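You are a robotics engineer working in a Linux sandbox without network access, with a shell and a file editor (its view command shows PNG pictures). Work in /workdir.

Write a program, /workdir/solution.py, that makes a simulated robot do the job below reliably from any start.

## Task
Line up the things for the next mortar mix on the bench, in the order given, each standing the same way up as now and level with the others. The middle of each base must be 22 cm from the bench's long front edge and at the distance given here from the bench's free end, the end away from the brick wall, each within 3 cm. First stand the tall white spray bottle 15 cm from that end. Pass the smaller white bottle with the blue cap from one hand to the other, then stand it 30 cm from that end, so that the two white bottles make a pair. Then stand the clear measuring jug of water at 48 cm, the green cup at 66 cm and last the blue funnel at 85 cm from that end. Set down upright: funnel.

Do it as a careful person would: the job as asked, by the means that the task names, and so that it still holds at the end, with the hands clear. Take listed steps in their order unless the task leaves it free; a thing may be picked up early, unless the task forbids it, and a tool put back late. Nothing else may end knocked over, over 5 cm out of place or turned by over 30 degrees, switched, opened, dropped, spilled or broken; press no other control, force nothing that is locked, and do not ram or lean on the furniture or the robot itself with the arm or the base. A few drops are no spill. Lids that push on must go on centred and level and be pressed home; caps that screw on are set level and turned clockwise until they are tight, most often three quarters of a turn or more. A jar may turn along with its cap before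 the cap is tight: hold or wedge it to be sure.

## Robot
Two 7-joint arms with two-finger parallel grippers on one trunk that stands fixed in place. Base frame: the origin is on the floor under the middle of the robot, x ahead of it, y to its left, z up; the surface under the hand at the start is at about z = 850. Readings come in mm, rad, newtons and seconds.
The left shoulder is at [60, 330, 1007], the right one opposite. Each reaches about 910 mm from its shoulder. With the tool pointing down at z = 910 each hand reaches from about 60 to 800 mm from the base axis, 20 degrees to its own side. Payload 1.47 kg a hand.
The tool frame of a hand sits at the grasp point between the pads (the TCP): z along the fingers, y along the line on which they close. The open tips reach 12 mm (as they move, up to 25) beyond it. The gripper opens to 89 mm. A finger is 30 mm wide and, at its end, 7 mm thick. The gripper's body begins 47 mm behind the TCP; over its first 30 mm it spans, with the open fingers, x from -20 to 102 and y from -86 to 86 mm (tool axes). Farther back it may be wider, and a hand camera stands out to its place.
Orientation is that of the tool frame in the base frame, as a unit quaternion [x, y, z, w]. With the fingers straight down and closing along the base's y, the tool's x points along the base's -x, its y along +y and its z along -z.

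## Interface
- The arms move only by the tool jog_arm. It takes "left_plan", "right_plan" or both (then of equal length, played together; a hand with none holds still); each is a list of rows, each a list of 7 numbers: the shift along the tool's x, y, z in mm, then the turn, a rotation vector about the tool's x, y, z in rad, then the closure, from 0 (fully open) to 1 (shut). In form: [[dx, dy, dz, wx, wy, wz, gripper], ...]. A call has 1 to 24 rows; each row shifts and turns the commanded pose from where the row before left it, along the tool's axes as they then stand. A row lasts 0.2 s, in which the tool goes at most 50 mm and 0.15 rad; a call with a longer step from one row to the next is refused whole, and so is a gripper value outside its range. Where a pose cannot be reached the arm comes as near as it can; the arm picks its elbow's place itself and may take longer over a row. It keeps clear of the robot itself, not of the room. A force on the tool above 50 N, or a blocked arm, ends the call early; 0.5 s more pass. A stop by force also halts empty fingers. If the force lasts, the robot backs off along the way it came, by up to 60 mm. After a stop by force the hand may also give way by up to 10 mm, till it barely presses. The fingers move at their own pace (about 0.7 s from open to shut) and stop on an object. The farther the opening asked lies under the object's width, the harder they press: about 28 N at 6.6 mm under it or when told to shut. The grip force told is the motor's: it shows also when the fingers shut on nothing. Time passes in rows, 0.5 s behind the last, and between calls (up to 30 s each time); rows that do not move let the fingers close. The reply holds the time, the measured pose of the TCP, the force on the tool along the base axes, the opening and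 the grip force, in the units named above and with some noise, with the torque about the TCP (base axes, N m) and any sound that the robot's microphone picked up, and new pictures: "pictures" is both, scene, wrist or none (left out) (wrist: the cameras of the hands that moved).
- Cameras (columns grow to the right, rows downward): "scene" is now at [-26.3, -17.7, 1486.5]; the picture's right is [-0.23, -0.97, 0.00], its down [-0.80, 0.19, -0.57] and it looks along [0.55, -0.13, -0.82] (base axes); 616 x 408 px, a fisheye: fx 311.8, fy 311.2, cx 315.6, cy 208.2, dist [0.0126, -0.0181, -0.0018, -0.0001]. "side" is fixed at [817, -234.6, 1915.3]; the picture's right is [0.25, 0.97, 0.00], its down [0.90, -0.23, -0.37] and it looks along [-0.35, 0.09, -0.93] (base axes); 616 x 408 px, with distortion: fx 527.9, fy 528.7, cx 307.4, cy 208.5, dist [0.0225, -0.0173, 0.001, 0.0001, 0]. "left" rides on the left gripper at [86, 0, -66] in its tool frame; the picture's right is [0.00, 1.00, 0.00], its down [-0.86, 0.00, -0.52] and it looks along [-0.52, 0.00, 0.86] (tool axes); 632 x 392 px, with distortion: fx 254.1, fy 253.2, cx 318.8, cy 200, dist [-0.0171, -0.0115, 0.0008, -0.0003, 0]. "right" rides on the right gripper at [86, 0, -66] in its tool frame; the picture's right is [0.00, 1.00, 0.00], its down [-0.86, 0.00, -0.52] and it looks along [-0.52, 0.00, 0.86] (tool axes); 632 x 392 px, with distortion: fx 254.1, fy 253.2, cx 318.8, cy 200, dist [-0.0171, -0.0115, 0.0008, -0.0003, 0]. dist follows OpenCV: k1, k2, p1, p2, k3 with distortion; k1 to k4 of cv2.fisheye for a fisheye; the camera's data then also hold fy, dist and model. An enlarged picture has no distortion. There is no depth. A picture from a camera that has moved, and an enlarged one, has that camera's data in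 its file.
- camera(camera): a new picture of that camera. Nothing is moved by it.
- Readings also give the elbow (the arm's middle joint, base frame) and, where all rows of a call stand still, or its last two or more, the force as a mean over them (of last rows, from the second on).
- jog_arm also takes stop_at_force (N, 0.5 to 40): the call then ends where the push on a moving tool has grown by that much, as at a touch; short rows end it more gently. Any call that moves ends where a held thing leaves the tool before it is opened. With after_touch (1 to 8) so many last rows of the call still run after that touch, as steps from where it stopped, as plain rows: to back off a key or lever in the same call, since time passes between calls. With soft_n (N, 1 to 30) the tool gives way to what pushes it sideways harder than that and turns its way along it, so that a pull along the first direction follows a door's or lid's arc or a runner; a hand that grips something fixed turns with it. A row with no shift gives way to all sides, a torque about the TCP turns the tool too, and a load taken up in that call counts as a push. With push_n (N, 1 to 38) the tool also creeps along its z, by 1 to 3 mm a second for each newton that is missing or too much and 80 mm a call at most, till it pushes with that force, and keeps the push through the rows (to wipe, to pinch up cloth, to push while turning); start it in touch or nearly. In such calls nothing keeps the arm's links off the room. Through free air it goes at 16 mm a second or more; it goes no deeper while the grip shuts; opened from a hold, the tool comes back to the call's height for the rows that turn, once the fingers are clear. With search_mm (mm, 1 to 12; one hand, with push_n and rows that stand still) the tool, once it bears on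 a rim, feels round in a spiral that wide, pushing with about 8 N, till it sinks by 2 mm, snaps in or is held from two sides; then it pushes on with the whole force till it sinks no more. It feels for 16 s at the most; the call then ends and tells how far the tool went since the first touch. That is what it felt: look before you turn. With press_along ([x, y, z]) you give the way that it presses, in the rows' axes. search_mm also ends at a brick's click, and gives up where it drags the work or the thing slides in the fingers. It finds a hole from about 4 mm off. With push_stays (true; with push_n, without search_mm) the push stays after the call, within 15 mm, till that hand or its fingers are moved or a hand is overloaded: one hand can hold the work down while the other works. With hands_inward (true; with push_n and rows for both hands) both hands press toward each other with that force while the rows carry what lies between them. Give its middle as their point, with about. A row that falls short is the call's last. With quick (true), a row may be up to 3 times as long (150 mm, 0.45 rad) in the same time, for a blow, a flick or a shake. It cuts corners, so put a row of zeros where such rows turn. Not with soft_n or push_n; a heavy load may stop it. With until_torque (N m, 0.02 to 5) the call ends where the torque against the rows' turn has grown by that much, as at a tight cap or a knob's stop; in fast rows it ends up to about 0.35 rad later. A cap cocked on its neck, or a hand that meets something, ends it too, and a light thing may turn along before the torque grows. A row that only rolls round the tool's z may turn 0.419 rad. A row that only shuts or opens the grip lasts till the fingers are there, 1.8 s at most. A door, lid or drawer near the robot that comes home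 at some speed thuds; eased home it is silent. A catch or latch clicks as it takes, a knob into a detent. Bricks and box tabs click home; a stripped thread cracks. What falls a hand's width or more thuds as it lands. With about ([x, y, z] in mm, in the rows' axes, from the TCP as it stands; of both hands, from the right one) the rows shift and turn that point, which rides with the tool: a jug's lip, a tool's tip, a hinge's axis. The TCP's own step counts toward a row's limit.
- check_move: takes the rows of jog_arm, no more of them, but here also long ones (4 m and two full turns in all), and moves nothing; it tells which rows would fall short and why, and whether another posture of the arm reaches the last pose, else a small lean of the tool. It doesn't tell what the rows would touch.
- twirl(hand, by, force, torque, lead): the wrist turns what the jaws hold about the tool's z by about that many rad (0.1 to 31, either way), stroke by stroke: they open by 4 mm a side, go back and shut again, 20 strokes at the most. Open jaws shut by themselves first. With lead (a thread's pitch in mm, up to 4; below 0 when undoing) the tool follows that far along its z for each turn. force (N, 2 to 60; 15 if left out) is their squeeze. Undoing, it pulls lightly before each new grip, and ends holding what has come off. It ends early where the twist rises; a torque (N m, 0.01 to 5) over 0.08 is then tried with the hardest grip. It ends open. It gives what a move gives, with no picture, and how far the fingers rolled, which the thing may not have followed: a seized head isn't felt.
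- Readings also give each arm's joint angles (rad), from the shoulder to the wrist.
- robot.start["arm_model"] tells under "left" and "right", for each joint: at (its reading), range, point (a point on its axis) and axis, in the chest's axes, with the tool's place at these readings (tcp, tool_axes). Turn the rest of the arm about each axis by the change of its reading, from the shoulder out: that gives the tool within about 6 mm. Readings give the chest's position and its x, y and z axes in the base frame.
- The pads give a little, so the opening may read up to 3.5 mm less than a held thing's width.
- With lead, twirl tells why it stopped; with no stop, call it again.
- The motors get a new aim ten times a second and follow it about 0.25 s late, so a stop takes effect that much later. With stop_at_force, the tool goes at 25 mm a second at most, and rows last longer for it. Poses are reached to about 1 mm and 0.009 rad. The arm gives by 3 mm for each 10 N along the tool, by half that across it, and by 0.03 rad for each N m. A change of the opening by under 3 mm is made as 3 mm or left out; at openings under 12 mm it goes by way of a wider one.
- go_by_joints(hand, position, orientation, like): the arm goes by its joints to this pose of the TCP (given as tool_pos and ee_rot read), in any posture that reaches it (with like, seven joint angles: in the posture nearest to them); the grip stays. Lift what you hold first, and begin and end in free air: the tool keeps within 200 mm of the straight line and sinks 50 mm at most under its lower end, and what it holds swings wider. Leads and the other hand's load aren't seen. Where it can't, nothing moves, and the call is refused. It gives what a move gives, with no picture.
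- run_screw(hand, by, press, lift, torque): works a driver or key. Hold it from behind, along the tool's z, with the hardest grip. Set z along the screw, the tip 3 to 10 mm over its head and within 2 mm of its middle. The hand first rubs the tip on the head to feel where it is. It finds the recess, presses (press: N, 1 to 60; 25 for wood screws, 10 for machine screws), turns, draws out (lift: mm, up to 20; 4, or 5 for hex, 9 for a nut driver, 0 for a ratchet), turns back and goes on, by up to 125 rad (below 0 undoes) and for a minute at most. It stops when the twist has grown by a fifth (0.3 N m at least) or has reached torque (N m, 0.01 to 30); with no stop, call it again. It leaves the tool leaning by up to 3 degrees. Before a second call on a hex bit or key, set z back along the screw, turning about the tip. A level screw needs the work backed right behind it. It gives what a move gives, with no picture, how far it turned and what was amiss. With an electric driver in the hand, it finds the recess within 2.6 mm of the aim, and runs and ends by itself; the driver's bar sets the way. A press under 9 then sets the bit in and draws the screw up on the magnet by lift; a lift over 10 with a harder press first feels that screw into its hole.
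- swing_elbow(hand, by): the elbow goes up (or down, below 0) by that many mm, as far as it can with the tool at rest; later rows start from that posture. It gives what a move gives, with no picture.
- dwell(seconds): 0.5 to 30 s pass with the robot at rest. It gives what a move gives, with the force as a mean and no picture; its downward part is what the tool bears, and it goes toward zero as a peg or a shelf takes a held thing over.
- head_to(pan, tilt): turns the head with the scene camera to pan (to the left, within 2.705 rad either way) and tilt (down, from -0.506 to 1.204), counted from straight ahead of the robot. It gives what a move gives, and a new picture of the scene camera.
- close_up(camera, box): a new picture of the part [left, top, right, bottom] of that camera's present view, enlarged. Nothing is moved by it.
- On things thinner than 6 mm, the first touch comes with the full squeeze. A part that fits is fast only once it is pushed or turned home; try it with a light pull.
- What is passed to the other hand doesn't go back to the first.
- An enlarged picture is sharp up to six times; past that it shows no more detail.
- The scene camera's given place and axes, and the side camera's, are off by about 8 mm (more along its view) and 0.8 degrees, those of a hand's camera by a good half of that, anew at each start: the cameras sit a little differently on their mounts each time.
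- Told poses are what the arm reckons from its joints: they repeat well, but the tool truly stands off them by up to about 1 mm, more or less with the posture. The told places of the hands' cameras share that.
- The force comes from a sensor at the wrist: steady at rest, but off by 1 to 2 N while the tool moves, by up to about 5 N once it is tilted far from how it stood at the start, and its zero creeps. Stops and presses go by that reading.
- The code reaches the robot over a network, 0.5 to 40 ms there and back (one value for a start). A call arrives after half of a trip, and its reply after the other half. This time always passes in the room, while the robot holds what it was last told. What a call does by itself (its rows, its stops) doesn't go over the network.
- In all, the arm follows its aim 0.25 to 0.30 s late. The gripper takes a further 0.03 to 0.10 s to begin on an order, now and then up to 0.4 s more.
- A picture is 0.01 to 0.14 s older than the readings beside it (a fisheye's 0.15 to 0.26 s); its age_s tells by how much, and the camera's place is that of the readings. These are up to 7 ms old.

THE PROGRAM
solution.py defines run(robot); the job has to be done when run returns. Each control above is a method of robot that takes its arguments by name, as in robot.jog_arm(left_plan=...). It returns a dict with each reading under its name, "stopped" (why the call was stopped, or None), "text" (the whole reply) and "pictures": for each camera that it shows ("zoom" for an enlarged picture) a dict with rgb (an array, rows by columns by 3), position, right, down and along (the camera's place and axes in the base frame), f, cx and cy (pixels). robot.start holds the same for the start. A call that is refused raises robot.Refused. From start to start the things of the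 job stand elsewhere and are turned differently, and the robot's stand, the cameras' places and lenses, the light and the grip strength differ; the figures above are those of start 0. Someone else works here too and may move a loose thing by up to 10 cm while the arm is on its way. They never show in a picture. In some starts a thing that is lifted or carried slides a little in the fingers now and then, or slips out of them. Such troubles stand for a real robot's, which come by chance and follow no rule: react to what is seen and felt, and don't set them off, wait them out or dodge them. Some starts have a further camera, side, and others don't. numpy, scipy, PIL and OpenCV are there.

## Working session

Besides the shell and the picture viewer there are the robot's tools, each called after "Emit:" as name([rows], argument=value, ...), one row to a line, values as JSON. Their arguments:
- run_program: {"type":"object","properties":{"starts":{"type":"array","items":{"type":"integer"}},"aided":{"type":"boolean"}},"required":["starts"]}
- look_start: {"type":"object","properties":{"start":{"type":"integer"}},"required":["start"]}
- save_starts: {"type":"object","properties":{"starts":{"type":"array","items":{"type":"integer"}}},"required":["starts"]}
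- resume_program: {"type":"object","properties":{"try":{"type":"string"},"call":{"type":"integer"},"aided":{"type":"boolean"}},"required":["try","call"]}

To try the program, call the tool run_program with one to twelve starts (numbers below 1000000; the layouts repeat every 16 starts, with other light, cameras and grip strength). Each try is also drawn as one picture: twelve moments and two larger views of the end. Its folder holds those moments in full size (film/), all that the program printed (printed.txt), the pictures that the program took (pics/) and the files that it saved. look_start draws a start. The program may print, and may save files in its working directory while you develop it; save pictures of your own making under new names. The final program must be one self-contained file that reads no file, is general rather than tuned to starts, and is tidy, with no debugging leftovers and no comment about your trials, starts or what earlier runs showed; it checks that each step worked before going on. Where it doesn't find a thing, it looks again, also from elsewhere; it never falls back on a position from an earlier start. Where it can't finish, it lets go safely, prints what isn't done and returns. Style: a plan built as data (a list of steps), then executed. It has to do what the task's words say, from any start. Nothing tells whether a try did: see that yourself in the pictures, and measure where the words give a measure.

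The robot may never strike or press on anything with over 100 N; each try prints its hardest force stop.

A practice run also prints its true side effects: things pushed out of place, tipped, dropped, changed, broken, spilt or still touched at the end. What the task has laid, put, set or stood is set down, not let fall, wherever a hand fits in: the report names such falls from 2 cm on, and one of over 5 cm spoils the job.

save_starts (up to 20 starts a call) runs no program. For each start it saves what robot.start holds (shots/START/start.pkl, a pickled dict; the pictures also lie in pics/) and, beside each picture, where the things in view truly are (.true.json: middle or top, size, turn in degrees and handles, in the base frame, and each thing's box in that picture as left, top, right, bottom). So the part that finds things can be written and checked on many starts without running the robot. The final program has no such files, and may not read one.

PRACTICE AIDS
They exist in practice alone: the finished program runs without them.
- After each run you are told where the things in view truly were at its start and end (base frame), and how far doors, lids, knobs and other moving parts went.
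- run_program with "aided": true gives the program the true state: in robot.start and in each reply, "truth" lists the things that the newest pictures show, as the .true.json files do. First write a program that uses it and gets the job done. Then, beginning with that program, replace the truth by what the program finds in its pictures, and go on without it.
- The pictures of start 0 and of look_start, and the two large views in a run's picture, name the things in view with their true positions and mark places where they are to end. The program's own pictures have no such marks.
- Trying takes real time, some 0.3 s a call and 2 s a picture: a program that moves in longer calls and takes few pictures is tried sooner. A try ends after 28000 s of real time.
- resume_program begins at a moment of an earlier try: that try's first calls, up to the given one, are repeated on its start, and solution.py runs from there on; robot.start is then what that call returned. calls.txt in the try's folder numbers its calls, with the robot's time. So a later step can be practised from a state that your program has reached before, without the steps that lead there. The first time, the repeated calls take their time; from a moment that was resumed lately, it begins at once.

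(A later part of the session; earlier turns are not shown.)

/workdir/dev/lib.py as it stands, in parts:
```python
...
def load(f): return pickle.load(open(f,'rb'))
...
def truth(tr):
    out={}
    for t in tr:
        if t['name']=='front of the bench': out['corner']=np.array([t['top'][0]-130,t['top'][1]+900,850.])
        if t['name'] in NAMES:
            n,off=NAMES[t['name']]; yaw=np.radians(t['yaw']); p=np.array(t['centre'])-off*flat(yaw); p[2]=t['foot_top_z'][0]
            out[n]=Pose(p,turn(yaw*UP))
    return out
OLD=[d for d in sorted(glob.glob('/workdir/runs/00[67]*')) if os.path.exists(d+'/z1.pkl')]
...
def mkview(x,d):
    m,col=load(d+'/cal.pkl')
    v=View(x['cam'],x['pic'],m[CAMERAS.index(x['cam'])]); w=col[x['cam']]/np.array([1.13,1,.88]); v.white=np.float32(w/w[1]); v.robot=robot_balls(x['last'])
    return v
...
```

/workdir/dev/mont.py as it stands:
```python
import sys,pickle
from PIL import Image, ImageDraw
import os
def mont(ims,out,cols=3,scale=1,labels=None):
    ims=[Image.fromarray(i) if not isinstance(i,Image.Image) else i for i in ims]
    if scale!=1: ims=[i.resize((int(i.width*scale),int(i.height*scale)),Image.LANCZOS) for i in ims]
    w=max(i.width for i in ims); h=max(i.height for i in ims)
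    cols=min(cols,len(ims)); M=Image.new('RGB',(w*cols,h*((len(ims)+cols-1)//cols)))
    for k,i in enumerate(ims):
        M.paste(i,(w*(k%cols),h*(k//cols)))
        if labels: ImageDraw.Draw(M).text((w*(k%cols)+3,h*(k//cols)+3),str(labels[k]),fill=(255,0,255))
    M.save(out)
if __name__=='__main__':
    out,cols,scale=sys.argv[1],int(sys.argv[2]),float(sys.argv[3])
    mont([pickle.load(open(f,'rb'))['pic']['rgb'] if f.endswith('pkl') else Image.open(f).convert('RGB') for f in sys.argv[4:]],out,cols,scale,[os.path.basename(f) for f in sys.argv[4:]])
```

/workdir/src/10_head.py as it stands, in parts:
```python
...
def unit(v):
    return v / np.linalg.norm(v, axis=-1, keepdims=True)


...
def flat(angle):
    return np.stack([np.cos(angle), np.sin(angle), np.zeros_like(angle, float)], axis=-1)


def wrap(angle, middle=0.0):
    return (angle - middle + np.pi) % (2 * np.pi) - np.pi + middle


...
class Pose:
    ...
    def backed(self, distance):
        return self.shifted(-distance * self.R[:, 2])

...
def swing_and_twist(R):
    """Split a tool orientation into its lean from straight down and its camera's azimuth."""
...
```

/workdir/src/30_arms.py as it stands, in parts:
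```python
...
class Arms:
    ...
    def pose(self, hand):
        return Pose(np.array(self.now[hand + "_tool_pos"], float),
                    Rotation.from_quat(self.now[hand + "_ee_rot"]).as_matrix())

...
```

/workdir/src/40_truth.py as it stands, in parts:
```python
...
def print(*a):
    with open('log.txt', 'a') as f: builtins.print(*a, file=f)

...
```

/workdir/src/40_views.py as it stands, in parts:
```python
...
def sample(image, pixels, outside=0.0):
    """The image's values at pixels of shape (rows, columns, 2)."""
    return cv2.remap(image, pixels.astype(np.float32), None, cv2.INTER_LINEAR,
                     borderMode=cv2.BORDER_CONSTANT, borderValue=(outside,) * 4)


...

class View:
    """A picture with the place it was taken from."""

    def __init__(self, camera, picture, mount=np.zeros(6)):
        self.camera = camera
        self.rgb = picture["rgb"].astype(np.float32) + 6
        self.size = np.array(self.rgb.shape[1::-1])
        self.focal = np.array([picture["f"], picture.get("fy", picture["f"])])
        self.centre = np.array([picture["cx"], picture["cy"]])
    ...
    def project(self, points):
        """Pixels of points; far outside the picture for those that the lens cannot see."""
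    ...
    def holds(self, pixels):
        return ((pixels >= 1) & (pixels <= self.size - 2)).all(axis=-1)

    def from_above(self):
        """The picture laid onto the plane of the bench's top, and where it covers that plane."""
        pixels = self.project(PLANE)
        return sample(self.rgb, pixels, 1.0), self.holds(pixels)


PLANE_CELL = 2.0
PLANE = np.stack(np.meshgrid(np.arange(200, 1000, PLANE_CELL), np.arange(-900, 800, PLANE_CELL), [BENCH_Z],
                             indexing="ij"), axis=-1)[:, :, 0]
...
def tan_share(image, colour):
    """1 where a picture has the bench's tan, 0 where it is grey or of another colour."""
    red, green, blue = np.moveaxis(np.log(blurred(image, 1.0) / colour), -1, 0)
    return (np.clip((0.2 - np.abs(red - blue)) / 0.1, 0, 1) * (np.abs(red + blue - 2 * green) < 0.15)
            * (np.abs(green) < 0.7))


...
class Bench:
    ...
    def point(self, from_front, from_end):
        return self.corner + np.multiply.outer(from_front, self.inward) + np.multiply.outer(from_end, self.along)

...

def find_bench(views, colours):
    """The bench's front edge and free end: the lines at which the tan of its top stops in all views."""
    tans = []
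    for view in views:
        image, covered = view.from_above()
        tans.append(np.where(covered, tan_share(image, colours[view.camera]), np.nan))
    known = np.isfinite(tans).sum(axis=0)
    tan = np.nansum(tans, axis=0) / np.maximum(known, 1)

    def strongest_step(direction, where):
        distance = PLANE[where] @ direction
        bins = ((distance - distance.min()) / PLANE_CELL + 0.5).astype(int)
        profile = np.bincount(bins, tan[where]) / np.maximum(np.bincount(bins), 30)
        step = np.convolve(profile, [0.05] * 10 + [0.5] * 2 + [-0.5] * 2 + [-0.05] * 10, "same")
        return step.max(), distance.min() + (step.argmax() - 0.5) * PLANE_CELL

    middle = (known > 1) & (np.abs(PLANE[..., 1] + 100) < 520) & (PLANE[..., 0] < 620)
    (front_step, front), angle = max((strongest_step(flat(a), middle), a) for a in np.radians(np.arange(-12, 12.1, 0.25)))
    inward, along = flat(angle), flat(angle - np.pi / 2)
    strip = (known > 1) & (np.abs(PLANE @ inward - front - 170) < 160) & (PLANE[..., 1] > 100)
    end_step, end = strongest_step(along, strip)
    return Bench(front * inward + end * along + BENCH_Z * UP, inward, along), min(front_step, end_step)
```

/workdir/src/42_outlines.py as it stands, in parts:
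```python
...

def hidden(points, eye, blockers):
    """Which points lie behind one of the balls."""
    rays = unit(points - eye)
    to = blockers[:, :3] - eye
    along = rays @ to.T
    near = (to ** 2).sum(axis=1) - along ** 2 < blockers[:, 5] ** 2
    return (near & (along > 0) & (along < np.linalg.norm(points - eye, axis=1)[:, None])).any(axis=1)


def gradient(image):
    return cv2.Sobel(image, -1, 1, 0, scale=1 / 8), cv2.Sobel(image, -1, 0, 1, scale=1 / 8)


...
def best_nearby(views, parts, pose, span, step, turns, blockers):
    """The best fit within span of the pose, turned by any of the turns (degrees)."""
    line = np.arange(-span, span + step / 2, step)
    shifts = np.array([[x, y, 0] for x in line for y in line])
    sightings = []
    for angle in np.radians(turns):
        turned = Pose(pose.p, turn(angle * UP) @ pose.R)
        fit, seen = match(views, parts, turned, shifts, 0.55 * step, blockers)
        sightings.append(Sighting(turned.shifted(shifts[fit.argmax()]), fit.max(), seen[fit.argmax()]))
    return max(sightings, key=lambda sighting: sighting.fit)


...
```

```bash
cd /workdir; python - <<'E'
p='/workdir/src/42_outlines.py'; s=open(p).read()
s=s.replace("0.55 * step, blockers","max(0.55 * step, 1.1), blockers")
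a=s.index('def hidden('); b=s.index('def gradient(')
hid=s[a:b]; s=s[:a]+s[b:]
open(p,'w').write(s)
p='/workdir/src/40_views.py'; s=open(p).read()
s=s.replace('class View:',hid+'class View:')
s=s.replace('''        pixels = self.project(PLANE)
        return sample(self.rgb, pixels, 1.0), self.holds(pixels)
''','''        pixels = self.project(PLANE)
        behind = hidden(PLANE[::4, ::4].reshape(-1, 3), self.pose.p, self.robot).reshape(PLANE[::4, ::4].shape[:2])
        behind = np.kron(ndimage.binary_dilation(behind), np.ones((4, 4), bool))
        return sample(self.rgb, pixels, 1.0), self.holds(pixels) & ~behind
''').replace("np.arange(-900, 800, PLANE_CELL)","np.arange(-880, 800, PLANE_CELL)").replace("np.arange(200, 1000, PLANE_CELL)","np.arange(160, 1000, PLANE_CELL)")
a=s.index('def find_bench(')
s=s[:a]+'''def find_bench(views, colours):
    """The bench's front edge and free end, and how clear they are: the lines at which the tan of its top stops.

    Only the hands' cameras count, as the head sees the tan front face and shelf as well.
    """
    tans = []
    for view in views:
        if view.camera != "scene":
            image, covered = view.from_above()
            tans.append(np.where(covered, tan_share(image, colours[view.camera]), np.nan))
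    known = np.isfinite(tans).sum(axis=0)
    tan = np.nansum(tans, axis=0) / np.maximum(known, 1)

    def strongest_step(direction, where):
        distance = PLANE[where] @ direction
        bins = ((distance - distance.min()) / PLANE_CELL + 0.5).astype(int)
        profile = np.bincount(bins, tan[where]) / np.maximum(np.bincount(bins), 30)
        step = np.convolve(profile, [0.03] * 10 + [0.3, 0.4, -0.4, -0.3] + [-0.03] * 10, "same")
        return step.max(), distance.min() + (step.argmax() - 0.5) * PLANE_CELL

    middle = (known > 0) & (np.abs(PLANE[..., 1] + 120) < 560) & (PLANE[..., 0] < 620)
    angles = np.radians(np.arange(-15, 15.1, 0.15))
    (front_step, front), angle = max((strongest_step(flat(angle), middle), angle) for angle in angles)
    inward, along = flat(angle), flat(angle - np.pi / 2)
    strip = (known > 0) & (np.abs(PLANE @ inward - front - 170) < 160) & (PLANE[..., 1] > 100)
    end_step, end = strongest_step(along, strip)
    return Bench(front * inward + end * along + BENCH_Z * UP, inward, along), min(front_step, end_step)
'''
open(p,'w').write(s)
E
cat > dev/t_bench.py <<'E'
from lib import *
for d in OLD:
    ds=[load(f'{d}/{n}.pkl') for n in ['v001','v002','v003','v004','v005','v006','z0','z1']]
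    views=[mkview(x,d) for x in ds]; T={}
    for x in ds: T.update(truth(x['truth']))
    t=time.time(); b,q=find_bench(views,load(d+'/cal.pkl')[1])
    print(d[-11:],T['corner'][:2],round(time.time()-t,1),[np.round(b.point(220,k)-T['corner']-(220,-k,0),1)[:2] for k in (150,850)],np.round(np.degrees(b.inward[1]),2),round(q,2))
E
cd dev; python t_bench.py; python t_track.py | grep -v held | cut -c1-140
```

```text
006_start11 [360. 500.] 1.1 [array([-3.,  1.]), array([-3.,  1.])] 0.0 0.37
006_start14 [410. 500.] 1.1 [array([-39.7,   3.5]), array([-37.9,   3.6])] 0.15 0.27
006_start21 [410. 500.] 1.1 [array([-1., -1.]), array([-1., -1.])] 0.0 0.26
006_start38 [310. 550.] 1.1 [array([-1.,  3.]), array([-1.,  3.])] 0.0 0.49
007_start21 [410. 500.] 1.1 [array([-39.,  -1.]), array([-39.,  -1.])] 0.0 0.26
007_start30 [410. 500.] 1.1 [array([-42.4,   2.1]), array([-38.7,   2.1])] 0.3 0.17
007_start43 [360. 500.] 1.1 [array([-3.2,  1.3]), array([-5.1,  1.3])] -0.15 0.36
007_start56 [310. 450.] 1.1 [array([-1., -1.]), array([-1., -1.])] 0.0 0.5
007_start63 [360. 500.] 1.0 [array([-13.,   3.]), array([-13.,   3.])] 0.0 0.36
('cup', 'grip') 5 err med 1.7 max 2.3 yaw max 0 fit min 0.47 med 0.50 seen min 0.78 false med 0.12 max 0.17 s/007_start21/v034.pkl s/006_sta
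('cup', 'hover') 10 err med 1.7 max 2.6 yaw max 0 fit min 0.57 med 0.64 seen min 0.90 false med 0.06 max 0.27 s/006_start38/v054.pkl s/007_s
('cup', 'scene') 25 err med 3.1 max 33.6 yaw max 0 fit min 0.00 med 0.68 seen min 0.00 false med 0.07 max 0.44 s/007_start21/v031.pkl s/006_
('funnel', 'grip') 5 err med 1.2 max 2.9 yaw max 3 fit min 0.69 med 0.73 seen min 0.80 false med 0.04 max 0.07 s/007_start63/v041.pkl s/007_
('funnel', 'hover') 11 err med 1.6 max 2.1 yaw max 3 fit min 0.66 med 0.76 seen min 0.73 false med 0.03 max 0.09 s/007_start43/v044.pkl s/00
('funnel', 'scene') 25 err med 2.3 max 4.8 yaw max 3 fit min 0.62 med 0.65 seen min 0.82 false med 0.07 max 0.16 s/007_start30/v044.pkl s/00
('jug', 'grip') 6 err med 0.9 max 2.1 yaw max 12 fit min 0.52 med 0.63 seen min 0.59 false med 0.18 max 0.45 s/006_start38/v043.pkl s/007_st
('jug', 'hover') 13 err med 2.0 max 3.5 yaw max 12 fit min 0.36 med 0.59 seen min 0.78 false med 0.17 max 0.39 s/007_start56/v026.pkl s/006_
('jug', 'scene') 25 err med 3.6 max 10.5 yaw max 12 fit min 0.27 med 0.41 seen min 0.28 false med 0.12 max 0.46 s/007_start30/v013.pkl s/006
('small bottle', 'grip') 12 err med 2.4 max 4.2 yaw max 0 fit min 0.61 med 0.67 seen min 0.93 false med 0.13 max 0.22 s/007_start43/v016.pkl
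('small bottle', 'hover') 19 err med 1.1 max 3.7 yaw max 0 fit min 0.56 med 0.73 seen min 0.90 false med 0.13 max 0.23 s/007_start63/v015.pk
('small bottle', 'scene') 25 err med 2.2 max 5.7 yaw max 0 fit min 0.56 med 0.64 seen min 0.68 false med 0.11 max 0.41 s/006_start38/v067.pk
('small bottle', 'side hover') 5 err med 1.5 max 2.3 yaw max 0 fit min 0.40 med 0.50 seen min 1.00 false med 0.18 max 0.25 s/007_start63/v02
('spray bottle', 'grip') 20 err med 1.3 max 12.7 yaw max 4 fit min 0.29 med 0.66 seen min 0.35 false med 0.24 max 0.36 s/006_start14/v029.pk
('spray bottle', 'hover') 40 err med 1.4 max 3.5 yaw max 2 fit min 0.68 med 0.77 seen min 0.55 false med 0.23 max 0.43 s/006_start38/v008.pk
('spray bottle', 'scene') 25 err med 5.2 max 10.6 yaw max 4 fit min 0.43 med 0.68 seen min 0.62 false med 0.15 max 0.68 s/007_start30/v013.p
```

```bash
cd /workdir/dev; cat > t_b2.py <<'E'
from lib import *
d='/workdir/runs/007_start30'
ds=[load(f'{d}/{n}.pkl') for n in ['v001','v002','v003','v004','v005','v006']]
ims=[]
for x in ds:
    v=mkview(x,d); im,c=v.from_above(); t=tan_share(im,load(d+'/cal.pkl')[1][v.camera]); im=np.uint8(np.clip(im*c[...,None],0,255))[:240]; im[125,::6]=(255,0,0)
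    ims+= [im[::-1,::-1], np.uint8(np.dstack([t*c*255]*3))[:240][::-1,::-1]]; print(v.pose.p.round())
mont(ims,'o.png',2,1)
E
python t_b2.py
```

```text
[ 304.  261. 1294.]
[ 574.  180. 1293.]
[ 335.  366. 1323.]
[ 307. -261. 1302.]
[ 568. -179. 1299.]
[ 333. -371. 1329.]
```

View /workdir/dev/o.png

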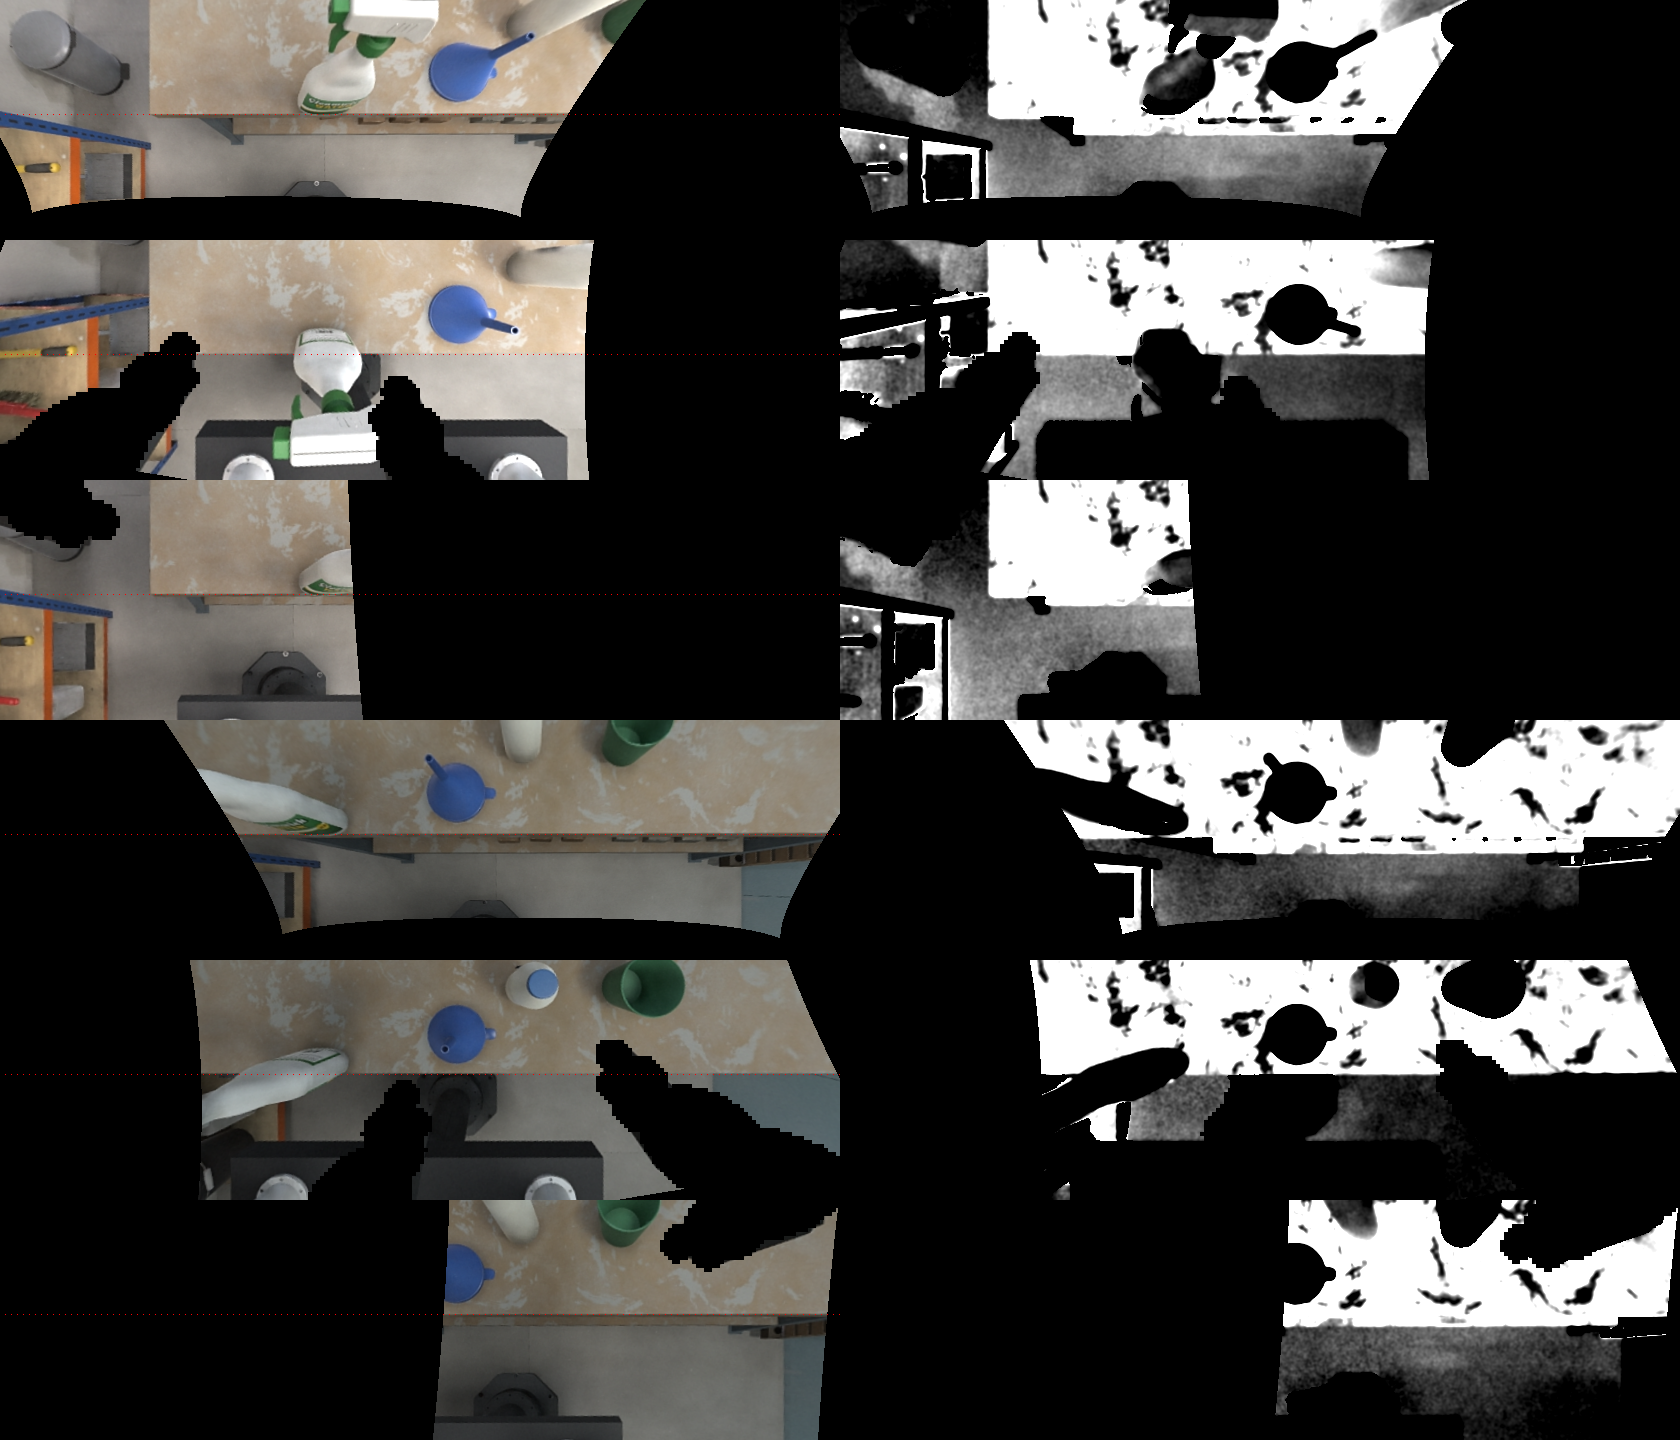

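```bash
cd /workdir; python - <<'E'
p='/workdir/src/40_views.py'; s=open(p).read()
a=s.index('def find_bench(')
s=s[:a]+'''def find_bench(views, colours):
    """The bench's front edge and free end, and how clear they are: the lines at which the tan of its top stops.

    A view only counts for lines that its camera stands inside of; from outside, the shelf below looks the same.
    """
    maps = []
    for view in views:
        image, covered = view.from_above()
        maps.append((view.pose.p, tan_share(image, colours[view.camera]), covered))
    marks = np.arange(-1200, 1200, PLANE_CELL)

    def strongest_step(direction, where):
        steps, weights = np.zeros(len(marks)), np.zeros(len(marks))
        for eye, tan, covered in maps:
            bins = ((PLANE[where & covered] @ direction - marks[0]) / PLANE_CELL + 0.5).astype(int)
            count = np.bincount(bins, minlength=len(marks))
            profile = np.bincount(bins, tan[where & covered], len(marks)) / np.maximum(count, 1)
            weight = ndimage.minimum_filter1d(count, 25) * (marks < eye @ direction)
            steps += weight * np.convolve(profile, [0.03] * 10 + [0.3, 0.4, -0.4, -0.3] + [-0.03] * 10, "same")
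            weights += weight
        steps /= weights + 60
        return steps.max(), marks[steps.argmax()] - PLANE_CELL / 2

    middle = (np.abs(PLANE[..., 1] + 120) < 560) & (PLANE[..., 0] < 620)
    angles = np.radians(np.arange(-15, 15.1, 0.15))
    (front_step, front), angle = max((strongest_step(flat(angle), middle), angle) for angle in angles)
    inward, along = flat(angle), flat(angle - np.pi / 2)
    end_step, end = strongest_step(along, (np.abs(PLANE @ inward - front - 170) < 160) & (PLANE[..., 1] > 100))
    return Bench(front * inward + end * along + BENCH_Z * UP, inward, along), min(front_step, end_step)
'''
open(p,'w').write(s)
E
cd dev; python t_bench.py
```

```text
006_start11 [360. 500.] 4.5 [array([-1.9,  0.5]), array([-0.1,  0.5])] 0.15 0.36
006_start14 [410. 500.] 4.6 [array([-1.9,  0.6]), array([-0.1,  0.6])] 0.15 0.43
006_start21 [410. 500.] 4.6 [array([-1., -1.]), array([-1., -1.])] 0.0 0.36
006_start38 [310. 550.] 4.6 [array([2.1, 3.6]), array([0.2, 3.6])] -0.15 0.42
007_start21 [410. 500.] 4.6 [array([-0.1, -0.6]), array([-1.9, -0.6])] -0.15 0.36
007_start30 [410. 500.] 4.7 [array([-1.9,  0.6]), array([-0.1,  0.6])] 0.15 0.41
007_start43 [360. 500.] 4.6 [array([-1.9,  0.5]), array([-0.1,  0.5])] 0.15 0.37
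007_start56 [310. 450.] 4.6 [array([-1., -1.]), array([-1., -1.])] 0.0 0.47
007_start63 [360. 500.] 4.6 [array([-2.8,  2. ]), array([0.8, 2. ])] 0.3 0.4
```

```bash
cd /workdir/dev; cat > t_st.py <<'E'
from lib import *
import json
for k in range(16):
    s=load(f'/workdir/shots/{k}/start.pkl'); tr=[]
    for f in glob.glob(f'/workdir/shots/{k}/**/*.true.json',recursive=True):
        j=json.load(open(f)); tr+= j if isinstance(j,list) else j.get('things',[])
    T=truth(tr); c=T['corner']
    print(k,c[:2],'L',np.round(s['left_tool_pos']),np.round(s['left_joint angles'],1),'R',np.round(s['right_tool_pos']),np.round(s['right_joint angles'],1))
    print('     ',' '.join(f"{n[:5]}({T[n].p[0]-c[0]:.0f},{c[1]-T[n].p[1]:.0f},{np.degrees(T[n].yaw):.0f})" for n in PARTS if n in T))
print(s.keys()); print([ (j['range'], np.round(j['axis'],2).tolist()) for j in s['arm_model']['left']['joints']] if 'joints' in s['arm_model']['left'] else s['arm_model']['left'])
E
python t_st.py
```

```text
0 [310. 450.] L [ 381.   87. 1222.] [ 0.6 -0.1  0.1  1.4  0.   1.8 -2.5] R [ 306. -245. 1172.] [ 1.1 -0.8 -0.4  2.  -0.3  1.9 -2.4]
      spray(214,494,-90) small(216,815,-39) jug(355,652,-90) cup(137,1002,2) funne(80,606,-90)
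1 [360. 500.] L [ 369.  132. 1179.] [ 1.1 -0.3 -0.4  1.7 -0.1  1.7 -2.4] R [ 331. -207. 1198.] [ 1.2 -0.6 -0.5  1.8 -0.3  1.9 -2.4]
      spray(138,408,-90) small(50,771,-112) jug(318,674,-90) cup(206,1041,124) funne(80,620,-90)
2 [360. 550.] L [ 366.  139. 1144.] [ 0.9 -0.4 -0.3  1.9 -0.1  1.6 -2.5] R [ 357. -160. 1142.] [ 1.1 -0.5 -0.4  1.9 -0.2  1.6 -2.4]
      spray(88,332,-90) small(165,802,-86) jug(292,708,-90) cup(129,981,-79) funne(88,595,177)
3 [360. 550.] L [ 367.  135. 1167.] [ 0.9 -0.3 -0.2  1.8 -0.1  1.7 -2.5] R [ 434. -331. 1167.] [-1.3 -0.6  0.8  1.7  0.4  1.8  2.7]
      spray(26,230,-84) small(77,775,95) jug(354,652,-90) cup(184,1010,-55) funne(48,610,-86)
4 [360. 550.] L [ 363.  592. 1140.] [-0.7 -0.2 -0.   1.8 -0.   1.6  2.4] R [ 359. -157. 1150.] [ 1.1 -0.4 -0.4  1.9 -0.2  1.7 -2.4]
      spray(116,354,-90) small(220,887,-120) jug(348,684,-90) cup(169,1027,-126) funne(80,625,-90)
5 [410. 500.] L [ 369.  131. 1211.] [ 0.8 -0.3 -0.2  1.6 -0.1  1.8 -2.5] R [ 348. -180. 1191.] [ 1.2 -0.5 -0.5  1.8 -0.2  1.8 -2.4]
      spray(247,498,-90) small(67,754,4) jug(363,630,-90) cup(169,972,33) funne(80,580,-90)
6 [310. 550.] L [ 353.  169. 1192.] [ 1.3 -0.5 -0.5  1.8 -0.2  1.8 -2.4] R [ 350. -175. 1171.] [ 1.2 -0.5 -0.4  1.9 -0.2  1.7 -2.4]
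      spray(103,392,-90) small(92,921,8) jug(294,694,-90) cup(205,936,85) funne(80,614,-90)
7 [360. 550.] L [ 358.  597. 1151.] [-0.6 -0.2 -0.1  1.7 -0.   1.6  2.4] R [ 345. -186. 1177.] [ 1.2 -0.6 -0.5  1.9 -0.2  1.8 -2.4]
      spray(155,328,-90) small(216,855,163) jug(286,652,-90) cup(213,1002,18) funne(80,615,-90)
8 [310. 450.] L [ 378.  102. 1189.] [ 0.8 -0.2 -0.2  1.6 -0.   1.7 -2.5] R [ 367. -281. 1118.] [ 1.3 -0.8 -0.7  2.1 -0.5  1.8 -2.4]
      spray(181,448,-90) small(49,911,88) jug(345,632,-90) cup(203,1015,33) funne(80,592,-90)
9 [360. 550.] L [ 363.  592. 1139.] [-0.9 -0.2  0.2  1.8  0.   1.6  2.4] R [ 349. -177. 1210.] [ 1.2 -0.5 -0.5  1.7 -0.2  1.8 -2.4]
      spray(237,418,-90) small(149,812,54) jug(279,718,-90) cup(209,1003,-18) funne(49,555,94)
10 [410. 550.] L [ 356.  600. 1172.] [-0.7 -0.2 -0.   1.7 -0.   1.7  2.4] R [ 358. -159. 1214.] [ 1.2 -0.4 -0.5  1.6 -0.2  1.8 -2.4]
      spray(216,356,-90) small(222,785,105) jug(369,646,-90) cup(152,948,-51) funne(71,611,94)
11 [360. 500.] L [ 365.  142. 1153.] [ 1.  -0.4 -0.3  1.9 -0.1  1.6 -2.5] R [ 334. -203. 1132.] [ 1.2 -0.7 -0.5  2.1 -0.3  1.7 -2.4]
      spray(53,310,-90) small(77,746,-39) jug(336,652,-90) cup(109,922,9) funne(55,564,-29)
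12 [360. 450.] L [ 380.   95. 1187.] [ 0.7 -0.2 -0.1  1.6 -0.   1.7 -2.5] R [ 333. -206. 1179.] [ 1.2 -0.6 -0.5  1.9 -0.3  1.8 -2.4]
      spray(116,380,-90) small(74,912,95) jug(337,662,-90) cup(225,1026,72) funne(80,605,-90)
13 [360. 450.] L [ 387.   59. 1211.] [ 0.6 -0.1  0.1  1.4  0.   1.8 -2.5] R [ 310. -240. 1172.] [ 1.1 -0.7 -0.4  2.  -0.3  1.8 -2.4]
      spray(97,392,-90) small(192,854,83) jug(309,710,-90) cup(152,1060,126) funne(80,611,-90)
14 [410. 500.] L [ 372.  122. 1124.] [ 1.1 -0.4 -0.4  1.9 -0.1  1.6 -2.4] R [ 360. -153. 1120.] [ 1.1 -0.5 -0.4  2.  -0.2  1.6 -2.4]
      spray(24,350,-90) small(172,746,95) jug(430,634,-90) cup(173,943,-51) funne(80,615,-90)
15 [360. 500.] L [ 381.   92. 1123.] [ 1.  -0.3 -0.3  1.9 -0.1  1.5 -2.4] R [ 327. -216. 1127.] [ 1.1 -0.7 -0.4  2.1 -0.3  1.7 -2.4]
      spray(136,232,-90) small(66,987,125) jug(294,706,-90) cup(82,866,97) funne(55,682,89)
dict_keys(['stopped', 'text', 'time', 'left_tool_pos', 'left_ee_rot', 'left_wrist_force', 'left_torque', 'left_finger_gap', 'left_gripper_force', 'left_joint angles', 'left_elbow', 'right_tool_pos', 'right_ee_rot', 'right_wrist_force', 'right_torque', 'right_finger_gap', 'right_gripper_force', 'right_joint angles', 'right_elbow', 'chest position', 'chest axes', 'head pan, tilt', 'pictures', 'arm_model'])
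{'at': [0.97058, -0.26145, -0.27821, 1.85424, -0.07034, 1.53938, -2.43875], 'range': [[-3.05433, 3.05433], [-2.02458, 2.05949], [-3.05433, 3.05433], [-0.05236, 3.15905], [-3.05433, 3.05433], [-1.65806, 3.10669], [-3.05433, 3.05433]], 'point': [[60.0, 330.0, 0.0], [60.0, 330.0, 0.0], [17.2, 392.5, 283.0], [56.7, 360.4, 296.1], [323.1, 141.5, 362.6], [323.1, 141.5, 362.6], [381.0, 92.3, 265.6]], 'axis': [[0.0, 0.0, -1.0], [0.8252, 0.5648, 0.0], [0.146, -0.2133, -0.966], [0.6437, 0.762, -0.071], [-0.7621, 0.6467, 0.0315], [0.647, 0.7625, -0.0007], [0.0005, 0.0005, 1.0]], 'slides': [False, False, False, False, False, False, False], 'tcp': [380.9, 92.2, 115.8], 'tool_axes': [[-1.0, 0.0007, 0.0005], [0.0007, 1.0, -0.0005], [-0.0005, -0.0005, -1.0]]}
```

```bash
cd /workdir/dev; cat > t_q.py <<'E'
from lib import *
def est(hand,pose):
    s=SHOULDER[hand]; z=pose.R[:,2]; w=pose.backed(247).p; e=s+(0,0,298)
    for _ in range(3):
        side=unit((e-w)-((e-w)@z)*z); c=w+76*side
        d=np.linalg.norm(c-s); ax=(c-s)/d; a=np.clip((298**2-351**2+d*d)/(2*d),-297,297)
        pref=np.array([-.2,.5*SIDE[hand],.8]); e=s+a*ax+np.sqrt(298**2-a*a)*unit(pref-(pref@ax)*ax)
    return e,np.arctan2(side@pose.R[:,1],-side@pose.R[:,0]),d
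err=[]
for d in OLD:
    for f in sorted(glob.glob(d+'/v*.pkl')):
        x=load(f); h=x['cam']
        if h=='scene': continue
        l=x['last']; t=Pose(np.array(l[h+'_tool_pos']),Rotation.from_quat(l[h+'_ee_rot']).as_matrix()); q=l[h+'_joint angles']
        e,r,dd=est(h,t); err.append((np.linalg.norm(e-l[h+'_elbow']),wrap(r*SIDE[h]-q[6]),wrap(-r*SIDE[h]-q[6])))
        if t.R[2,2]>-.62 and l[h+'_finger_gap']<75: print(d[-7:],h,t.p.round(),'az',np.degrees(swing_and_twist(t.R)[1]).round(),np.round(q,2),np.round(l[h+'_elbow']),e.round(),round(r,2),round(dd))
err=np.abs(err); print(np.percentile(err,[50,90,100],axis=0))
E
python t_q.py; grep -h meeting ../runs/00[67]*/log.txt; grep -h "check" ../runs/007_start30/log.txt | head -5
```

```text
start38 right [516. 199. 970.] az -172.0 [ 1.18  0.48 -0.22  1.68 -1.18  0.63 -1.4 ] [ 140. -169. 1244.] [ 173. -190. 1245.] -1.57 512
start38 right [526. 250. 971.] az -172.0 [ 1.16  0.64 -0.17  1.44 -1.07  0.71 -1.5 ] [ 155. -136. 1212.] [ 179. -150. 1213.] -1.66 558
start21 left [ 556. -199.  970.] az 168.0 [-1.45 -0.78  2.14  1.71 -0.22  0.23 -2.06] [  77.  100. 1195.] [ 198.  196. 1234.] 1.68 525
start21 left [627. 201. 971.] az 168.0 [-1.97 -0.21  2.04  2.42 -0.56 -0.4  -2.54] [ 136.  271. 1289.] [ 155.  460. 1258.] 1.95 377
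start43 left [436. 100. 970.] az -175.0 [-0.   -0.49  0.68  2.66 -1.2   0.37 -1.29] [ -41.  297. 1285.] [  67.  415. 1293.] 1.38 274
start43 left [575. 199. 971.] az -175.0 [-0.35 -0.1   0.56  2.36 -1.83  0.22 -1.09] [  82.  308. 1303.] [ 119.  445. 1275.] 1.58 333
start56 left [396. 100. 969.] az 179.0 [-0.06 -0.77  0.8   2.86 -0.74  0.14 -1.66] [-115.  283. 1243.] [  36.  442. 1282.] 1.43 236
start56 left [525. 150. 969.] az 179.0 [-0.94 -0.63  1.17  2.62 -0.88 -0.28 -1.73] [   6.  175. 1256.] [ 100.  439. 1281.] 1.54 303
start63 left [436.  51. 968.] az -172.0 [ 0.49 -0.22  0.39  2.5  -1.29  0.73 -1.13] [  35.  320. 1303.] [  89.  362. 1302.] 1.29 316
start63 left [576. 201. 967.] az -172.0 [ 0.2  -0.08  0.06  2.37 -1.76  0.33 -1.13] [  86.  321. 1303.] [ 124.  440. 1276.] 1.53 336
[[8.04527160e+01 1.73529731e+00 1.81115861e-01]
 [1.53870038e+02 2.77716663e+00 4.05582243e-01]
 [2.81711752e+02 3.13945207e+00 6.61805259e-01]]
   meeting [ 560. -200.  880.] [   4. -176.] 0.0
   meeting [ 600. -200.  880.] [   5. -175.] 0.0
   meeting [ 600. -200.  880.] [   5. -175.] 0.0
   meeting [ 600. -200.  880.] [   5. -175.] 0.0
   meeting [ 600. -200.  880.] [   6. -174.] 0.0
   meeting [ 600. -200.  880.] [   6. -174.] 0.0
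   meeting [ 600. -200.  880.] [   5. -175.] 0.0
   meeting [440. 100. 880.] [  21. -159.] 0.0
   meeting [400. 100. 880.] [  13. -167.] 0.0
   meeting [440.  50. 880.] [   5. -175.] 0.0
   check left hand would fall short: row 3, 4, 5 (row 3: the arm would meet the other arm; short by 87.0 mm and 0.262 rad; another posture 
   check left hand would fall short: row 3, 4, 5 (row 3: the arm would meet the other arm; short by 133.0 mm and 0.367 rad; another posture
   check left hand would fall short: row 3, 4, 5 (row 3: the arm would meet the other arm; short by 23.0 mm and 0.07 rad; another posture o
   check left hand would fall short: row 3, 4, 5 (row 3: the arm would meet the other arm; short by 88.0 mm and 0.279 rad; another posture 
   check left hand would fall short: row 3, 4, 5 (row 3: the arm would meet the other arm; short by 134.0 mm and 0.367 rad; another posture
```

```bash
cd /workdir; df -h . | tail -1; du -sh runs; ls runs/007_start56 | head -8; ls runs/007_start56/pics | head -6; cat runs/007_start56/log.txt | cut -c1-170 | head -60; grep -h -B2 -A12 "later" runs/006_start38/log.txt | cut -c1-200 | head -40
```

```text
/dev/vda        252G  2.1G   80G   3% /
628M	runs
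cal.pkl
calls.txt
film
film.png
log.txt
pics
printed.txt
solution.py
000_left.json
000_left.png
000_right.json
000_right.png
000_scene.json
000_scene.png
== spray bottle
   hold left -90.0 0.6 [  0.   0. 258.]
   gripped t 32.4 left [490.4, 1.7, 1106.5] F [0.0, 0.5, 0.0] T [0.01, 0.04, -0.02] gap 24.1 27.8 
      * spray bottle [492.0, 4.0, 1016.0] -90.0 0 [881.0, 1151.0] t 33.7 moved [ 1.  0. 31.]
   held t 33.7 left [491.8, 1.2, 1137.8] F [0.1, 0.0, -8.4] T [-0.04, -0.01, 0.0] gap 24.1 28.4 
   route 0 70 2
      * spray bottle [492.0, 96.0, 1016.0] -90.0 0 [881.0, 1152.0] t 35.9 moved [ 0. 92.  0.]
   seg t 35.9 left [491.5, 92.5, 1138.0] F [0.2, -0.2, -7.8] T [0.01, 0.01, 0.01] gap 24.1 27.7 
      * spray bottle [493.0, 207.0, 1017.0] -90.0 0 [882.0, 1152.0] t 37.6 moved [  1. 111.   1.]
   seg t 37.6 left [492.6, 203.3, 1138.4] F [-0.1, -0.1, -7.8] T [-0.02, 0.0, 0.0] gap 24.1 27.9 
      * spray bottle [531.0, 303.0, 1016.0] -90.0 0 [881.0, 1151.0] t 39.4 moved [38. 96. -1.]
   seg t 39.4 left [530.6, 299.9, 1137.6] F [0.1, 0.0, -7.5] T [-0.02, 0.01, 0.01] gap 24.1 28.3 
   seg t 40.1 left [529.5, 299.3, 1138.2] F [0.1, -0.2, -7.5] T [0.03, 0.02, 0.0] gap 24.1 27.8 
   held t 40.1 left [529.5, 299.3, 1138.2] F [0.1, -0.2, -7.5] T [0.03, 0.02, 0.0] gap 24.1 27.8 
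      * spray bottle [529.0, 302.0, 985.0] -90.0 0 [850.0, 1120.0] t 42.6 moved [ -1.  -1. -32.]
   down True t 42.6 left [528.7, 298.8, 1106.5] F [0.5, 0.2, -5.6] T [-0.05, 0.0, 0.01] gap 24.1 27.5 
== small bottle
   meeting [400. 100. 880.] [  13. -167.] 0.0
   gripped t 57.9 right [359.1, -461.0, 1013.8] F [0.7, -0.1, 2.3] T [0.03, 0.02, 0.01] gap 36.7 27.7 
      * small bottle [360.0, -461.0, 961.0] 89.0 0 [878.0, 1044.0] t 59.0 moved [ 1.  0. 28.]
   held t 59.0 right [358.9, -460.5, 1041.8] F [-0.1, 0.3, -3.0] T [-0.03, -0.02, 0.01] gap 36.7 27.6 
   route 0 37 6
      * small bottle [417.0, -387.0, 961.0] 89.0 0 [878.0, 1044.0] t 61.1 moved [57. 74.  0.]
   seg t 61.1 right [416.3, -386.4, 1041.9] F [0.5, 0.1, -2.7] T [-0.01, 0.07, 0.02] gap 36.7 28.0 
      * small bottle [469.0, -284.0, 961.0] 89.0 0 [878.0, 1044.0] t 62.8 moved [ 52. 103.   0.]
   seg t 62.8 right [467.8, -283.8, 1042.0] F [0.0, 0.1, -2.9] T [-0.01, -0.01, 0.01] gap 36.7 27.7 
      * small bottle [520.0, -180.0, 960.0] 89.0 0 [878.0, 1043.0] t 64.6 moved [ 51. 104.  -1.]
   seg t 64.6 right [518.9, -179.8, 1041.7] F [0.2, 0.1, -3.1] T [0.0, 0.02, 0.01] gap 36.7 28.1 
      * small bottle [511.0, -85.0, 961.0] 89.0 0 [878.0, 1043.0] t 66.3 moved [-9. 95.  1.]
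   seg t 66.3 right [510.7, -84.4, 1041.9] F [0.0, 0.0, -2.9] T [0.01, 0.01, 0.02] gap 36.7 27.8 
      * small bottle [457.0, 12.0, 960.0] 89.0 0 [878.0, 1043.0] t 68.1 moved [-54.  97.  -1.]
   seg t 68.1 right [456.3, 12.3, 1041.5] F [0.4, -0.4, -3.1] T [0.05, 0.04, 0.01] gap 36.7 27.8 
      * small bottle [399.0, 101.0, 961.0] 89.0 0 [878.0, 1044.0] t 69.8 moved [-58.  89.   1.]
   seg t 69.8 right [398.0, 100.8, 1042.4] F [0.1, 0.1, -3.0] T [0.0, 0.02, 0.02] gap 36.7 28.0 
   seg t 70.6 right [399.4, 100.4, 1041.4] F [0.0, -0.1, -2.9] T [0.02, -0.01, 0.01] gap 36.7 27.7 
   held t 70.6 right [399.4, 100.4, 1041.4] F [0.0, -0.1, -2.9] T [0.02, -0.01, 0.01] gap 36.7 27.7 
   check left hand would fall short: row 3, 4 (row 3: the arm would meet the other arm; short by 97.0 mm and 0.541 rad; another posture of 
   check left hand would fall short: row 2, 3, 4 (row 2: the arm would meet the other arm; short by 128.0 mm and 0.611 rad; another posture
   both t 84.9 left [395.7, 100.0, 969.8] F [1.1, -0.4, -1.1] T [0.06, -0.03, 0.21] gap 70.0 27.7 
   both t 84.9 right [399.3, 100.5, 1041.6] F [0.1, 0.0, -2.5] T [-0.01, 0.01, -0.16] gap 36.7 27.9 
   held t 87.2 left [395.8, 100.2, 969.3] F [0.9, -0.4, -1.6] T [0.02, -0.11, 0.07] gap 70.0 27.6 
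   route 0 40 3
      * small bottle [470.0, 126.0, 960.0] 89.0 0 [877.0, 1042.0] t 92.7 moved [69. 26.  0.]
   seg t 92.7 left [466.0, 125.4, 969.0] F [1.0, -0.6, -1.4] T [0.03, -0.06, 0.07] gap 70.0 28.0 
      * small bottle [530.0, 151.0, 960.0] 89.0 0 [877.0, 1043.0] t 94.2 moved [60. 25.  0.]
   seg t 94.2 left [525.1, 150.3, 969.2] F [1.2, -0.2, -1.6] T [0.0, -0.08, 0.03] gap 70.0 28.2 
   held t 94.2 left [525.1, 150.3, 969.2] F [1.2, -0.2, -1.6] T [0.0, -0.08, 0.03] gap 70.0 28.2 
      * small bottle [530.0, 150.0, 933.0] 89.0 0 [850.0, 1015.0] t 96.5 moved [  0.  -1. -27.]
   down True t 96.5 left [525.7, 149.6, 941.6] F [0.9, 0.1, -1.3] T [0.01, -0.11, 0.02] gap 70.0 27.8 
== jug
   hold right 45.0 0.0 [-40.  40. 123.]
      * jug [653.0, -197.0, 922.0] -92.0 0 [850.0, 995.0] t 113.1 moved [-2. -1.  0.]
   gripped t 113.1 right [615.2, -141.7, 973.2] F [0.2, 0.3, 0.1] T [0.04, -0.01, 0.03] gap 5.4 27.3 
      * jug [652.0, -196.0, 951.0] -92.0 1 [877.0, 1026.0] t 114.3 moved [-1.  1. 29.]
   held t 114.3 right [614.9, -141.3, 1003.6] F [0.3, 0.5, -4.4] T [0.15, 0.22, 0.01] gap 5.4 27.9 
   route 0 57 5
      * jug [582.0, -176.0, 950.0] -92.0 1 [875.0, 1025.0] t 116.4 moved [-70.  20.  -1.]
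   seg t 116.4 right [544.9, -121.1, 1002.1] F [0.4, 0.0, -4.0] T [0.21, 0.22, 0.01] gap 5.4 27.3 
      * jug [556.0, -94.0, 952.0] -92.0 1 [877.0, 1026.0] t 118.1 moved [-26.  82.   2.]
   seg t 118.1 right [517.9, -38.9, 1004.0] F [0.5, -0.8, -4.2] T [0.31, 0.22, 0.03] gap 5.4 27.5 grep: runs/006_start38/log.txt: No such file or directory
```

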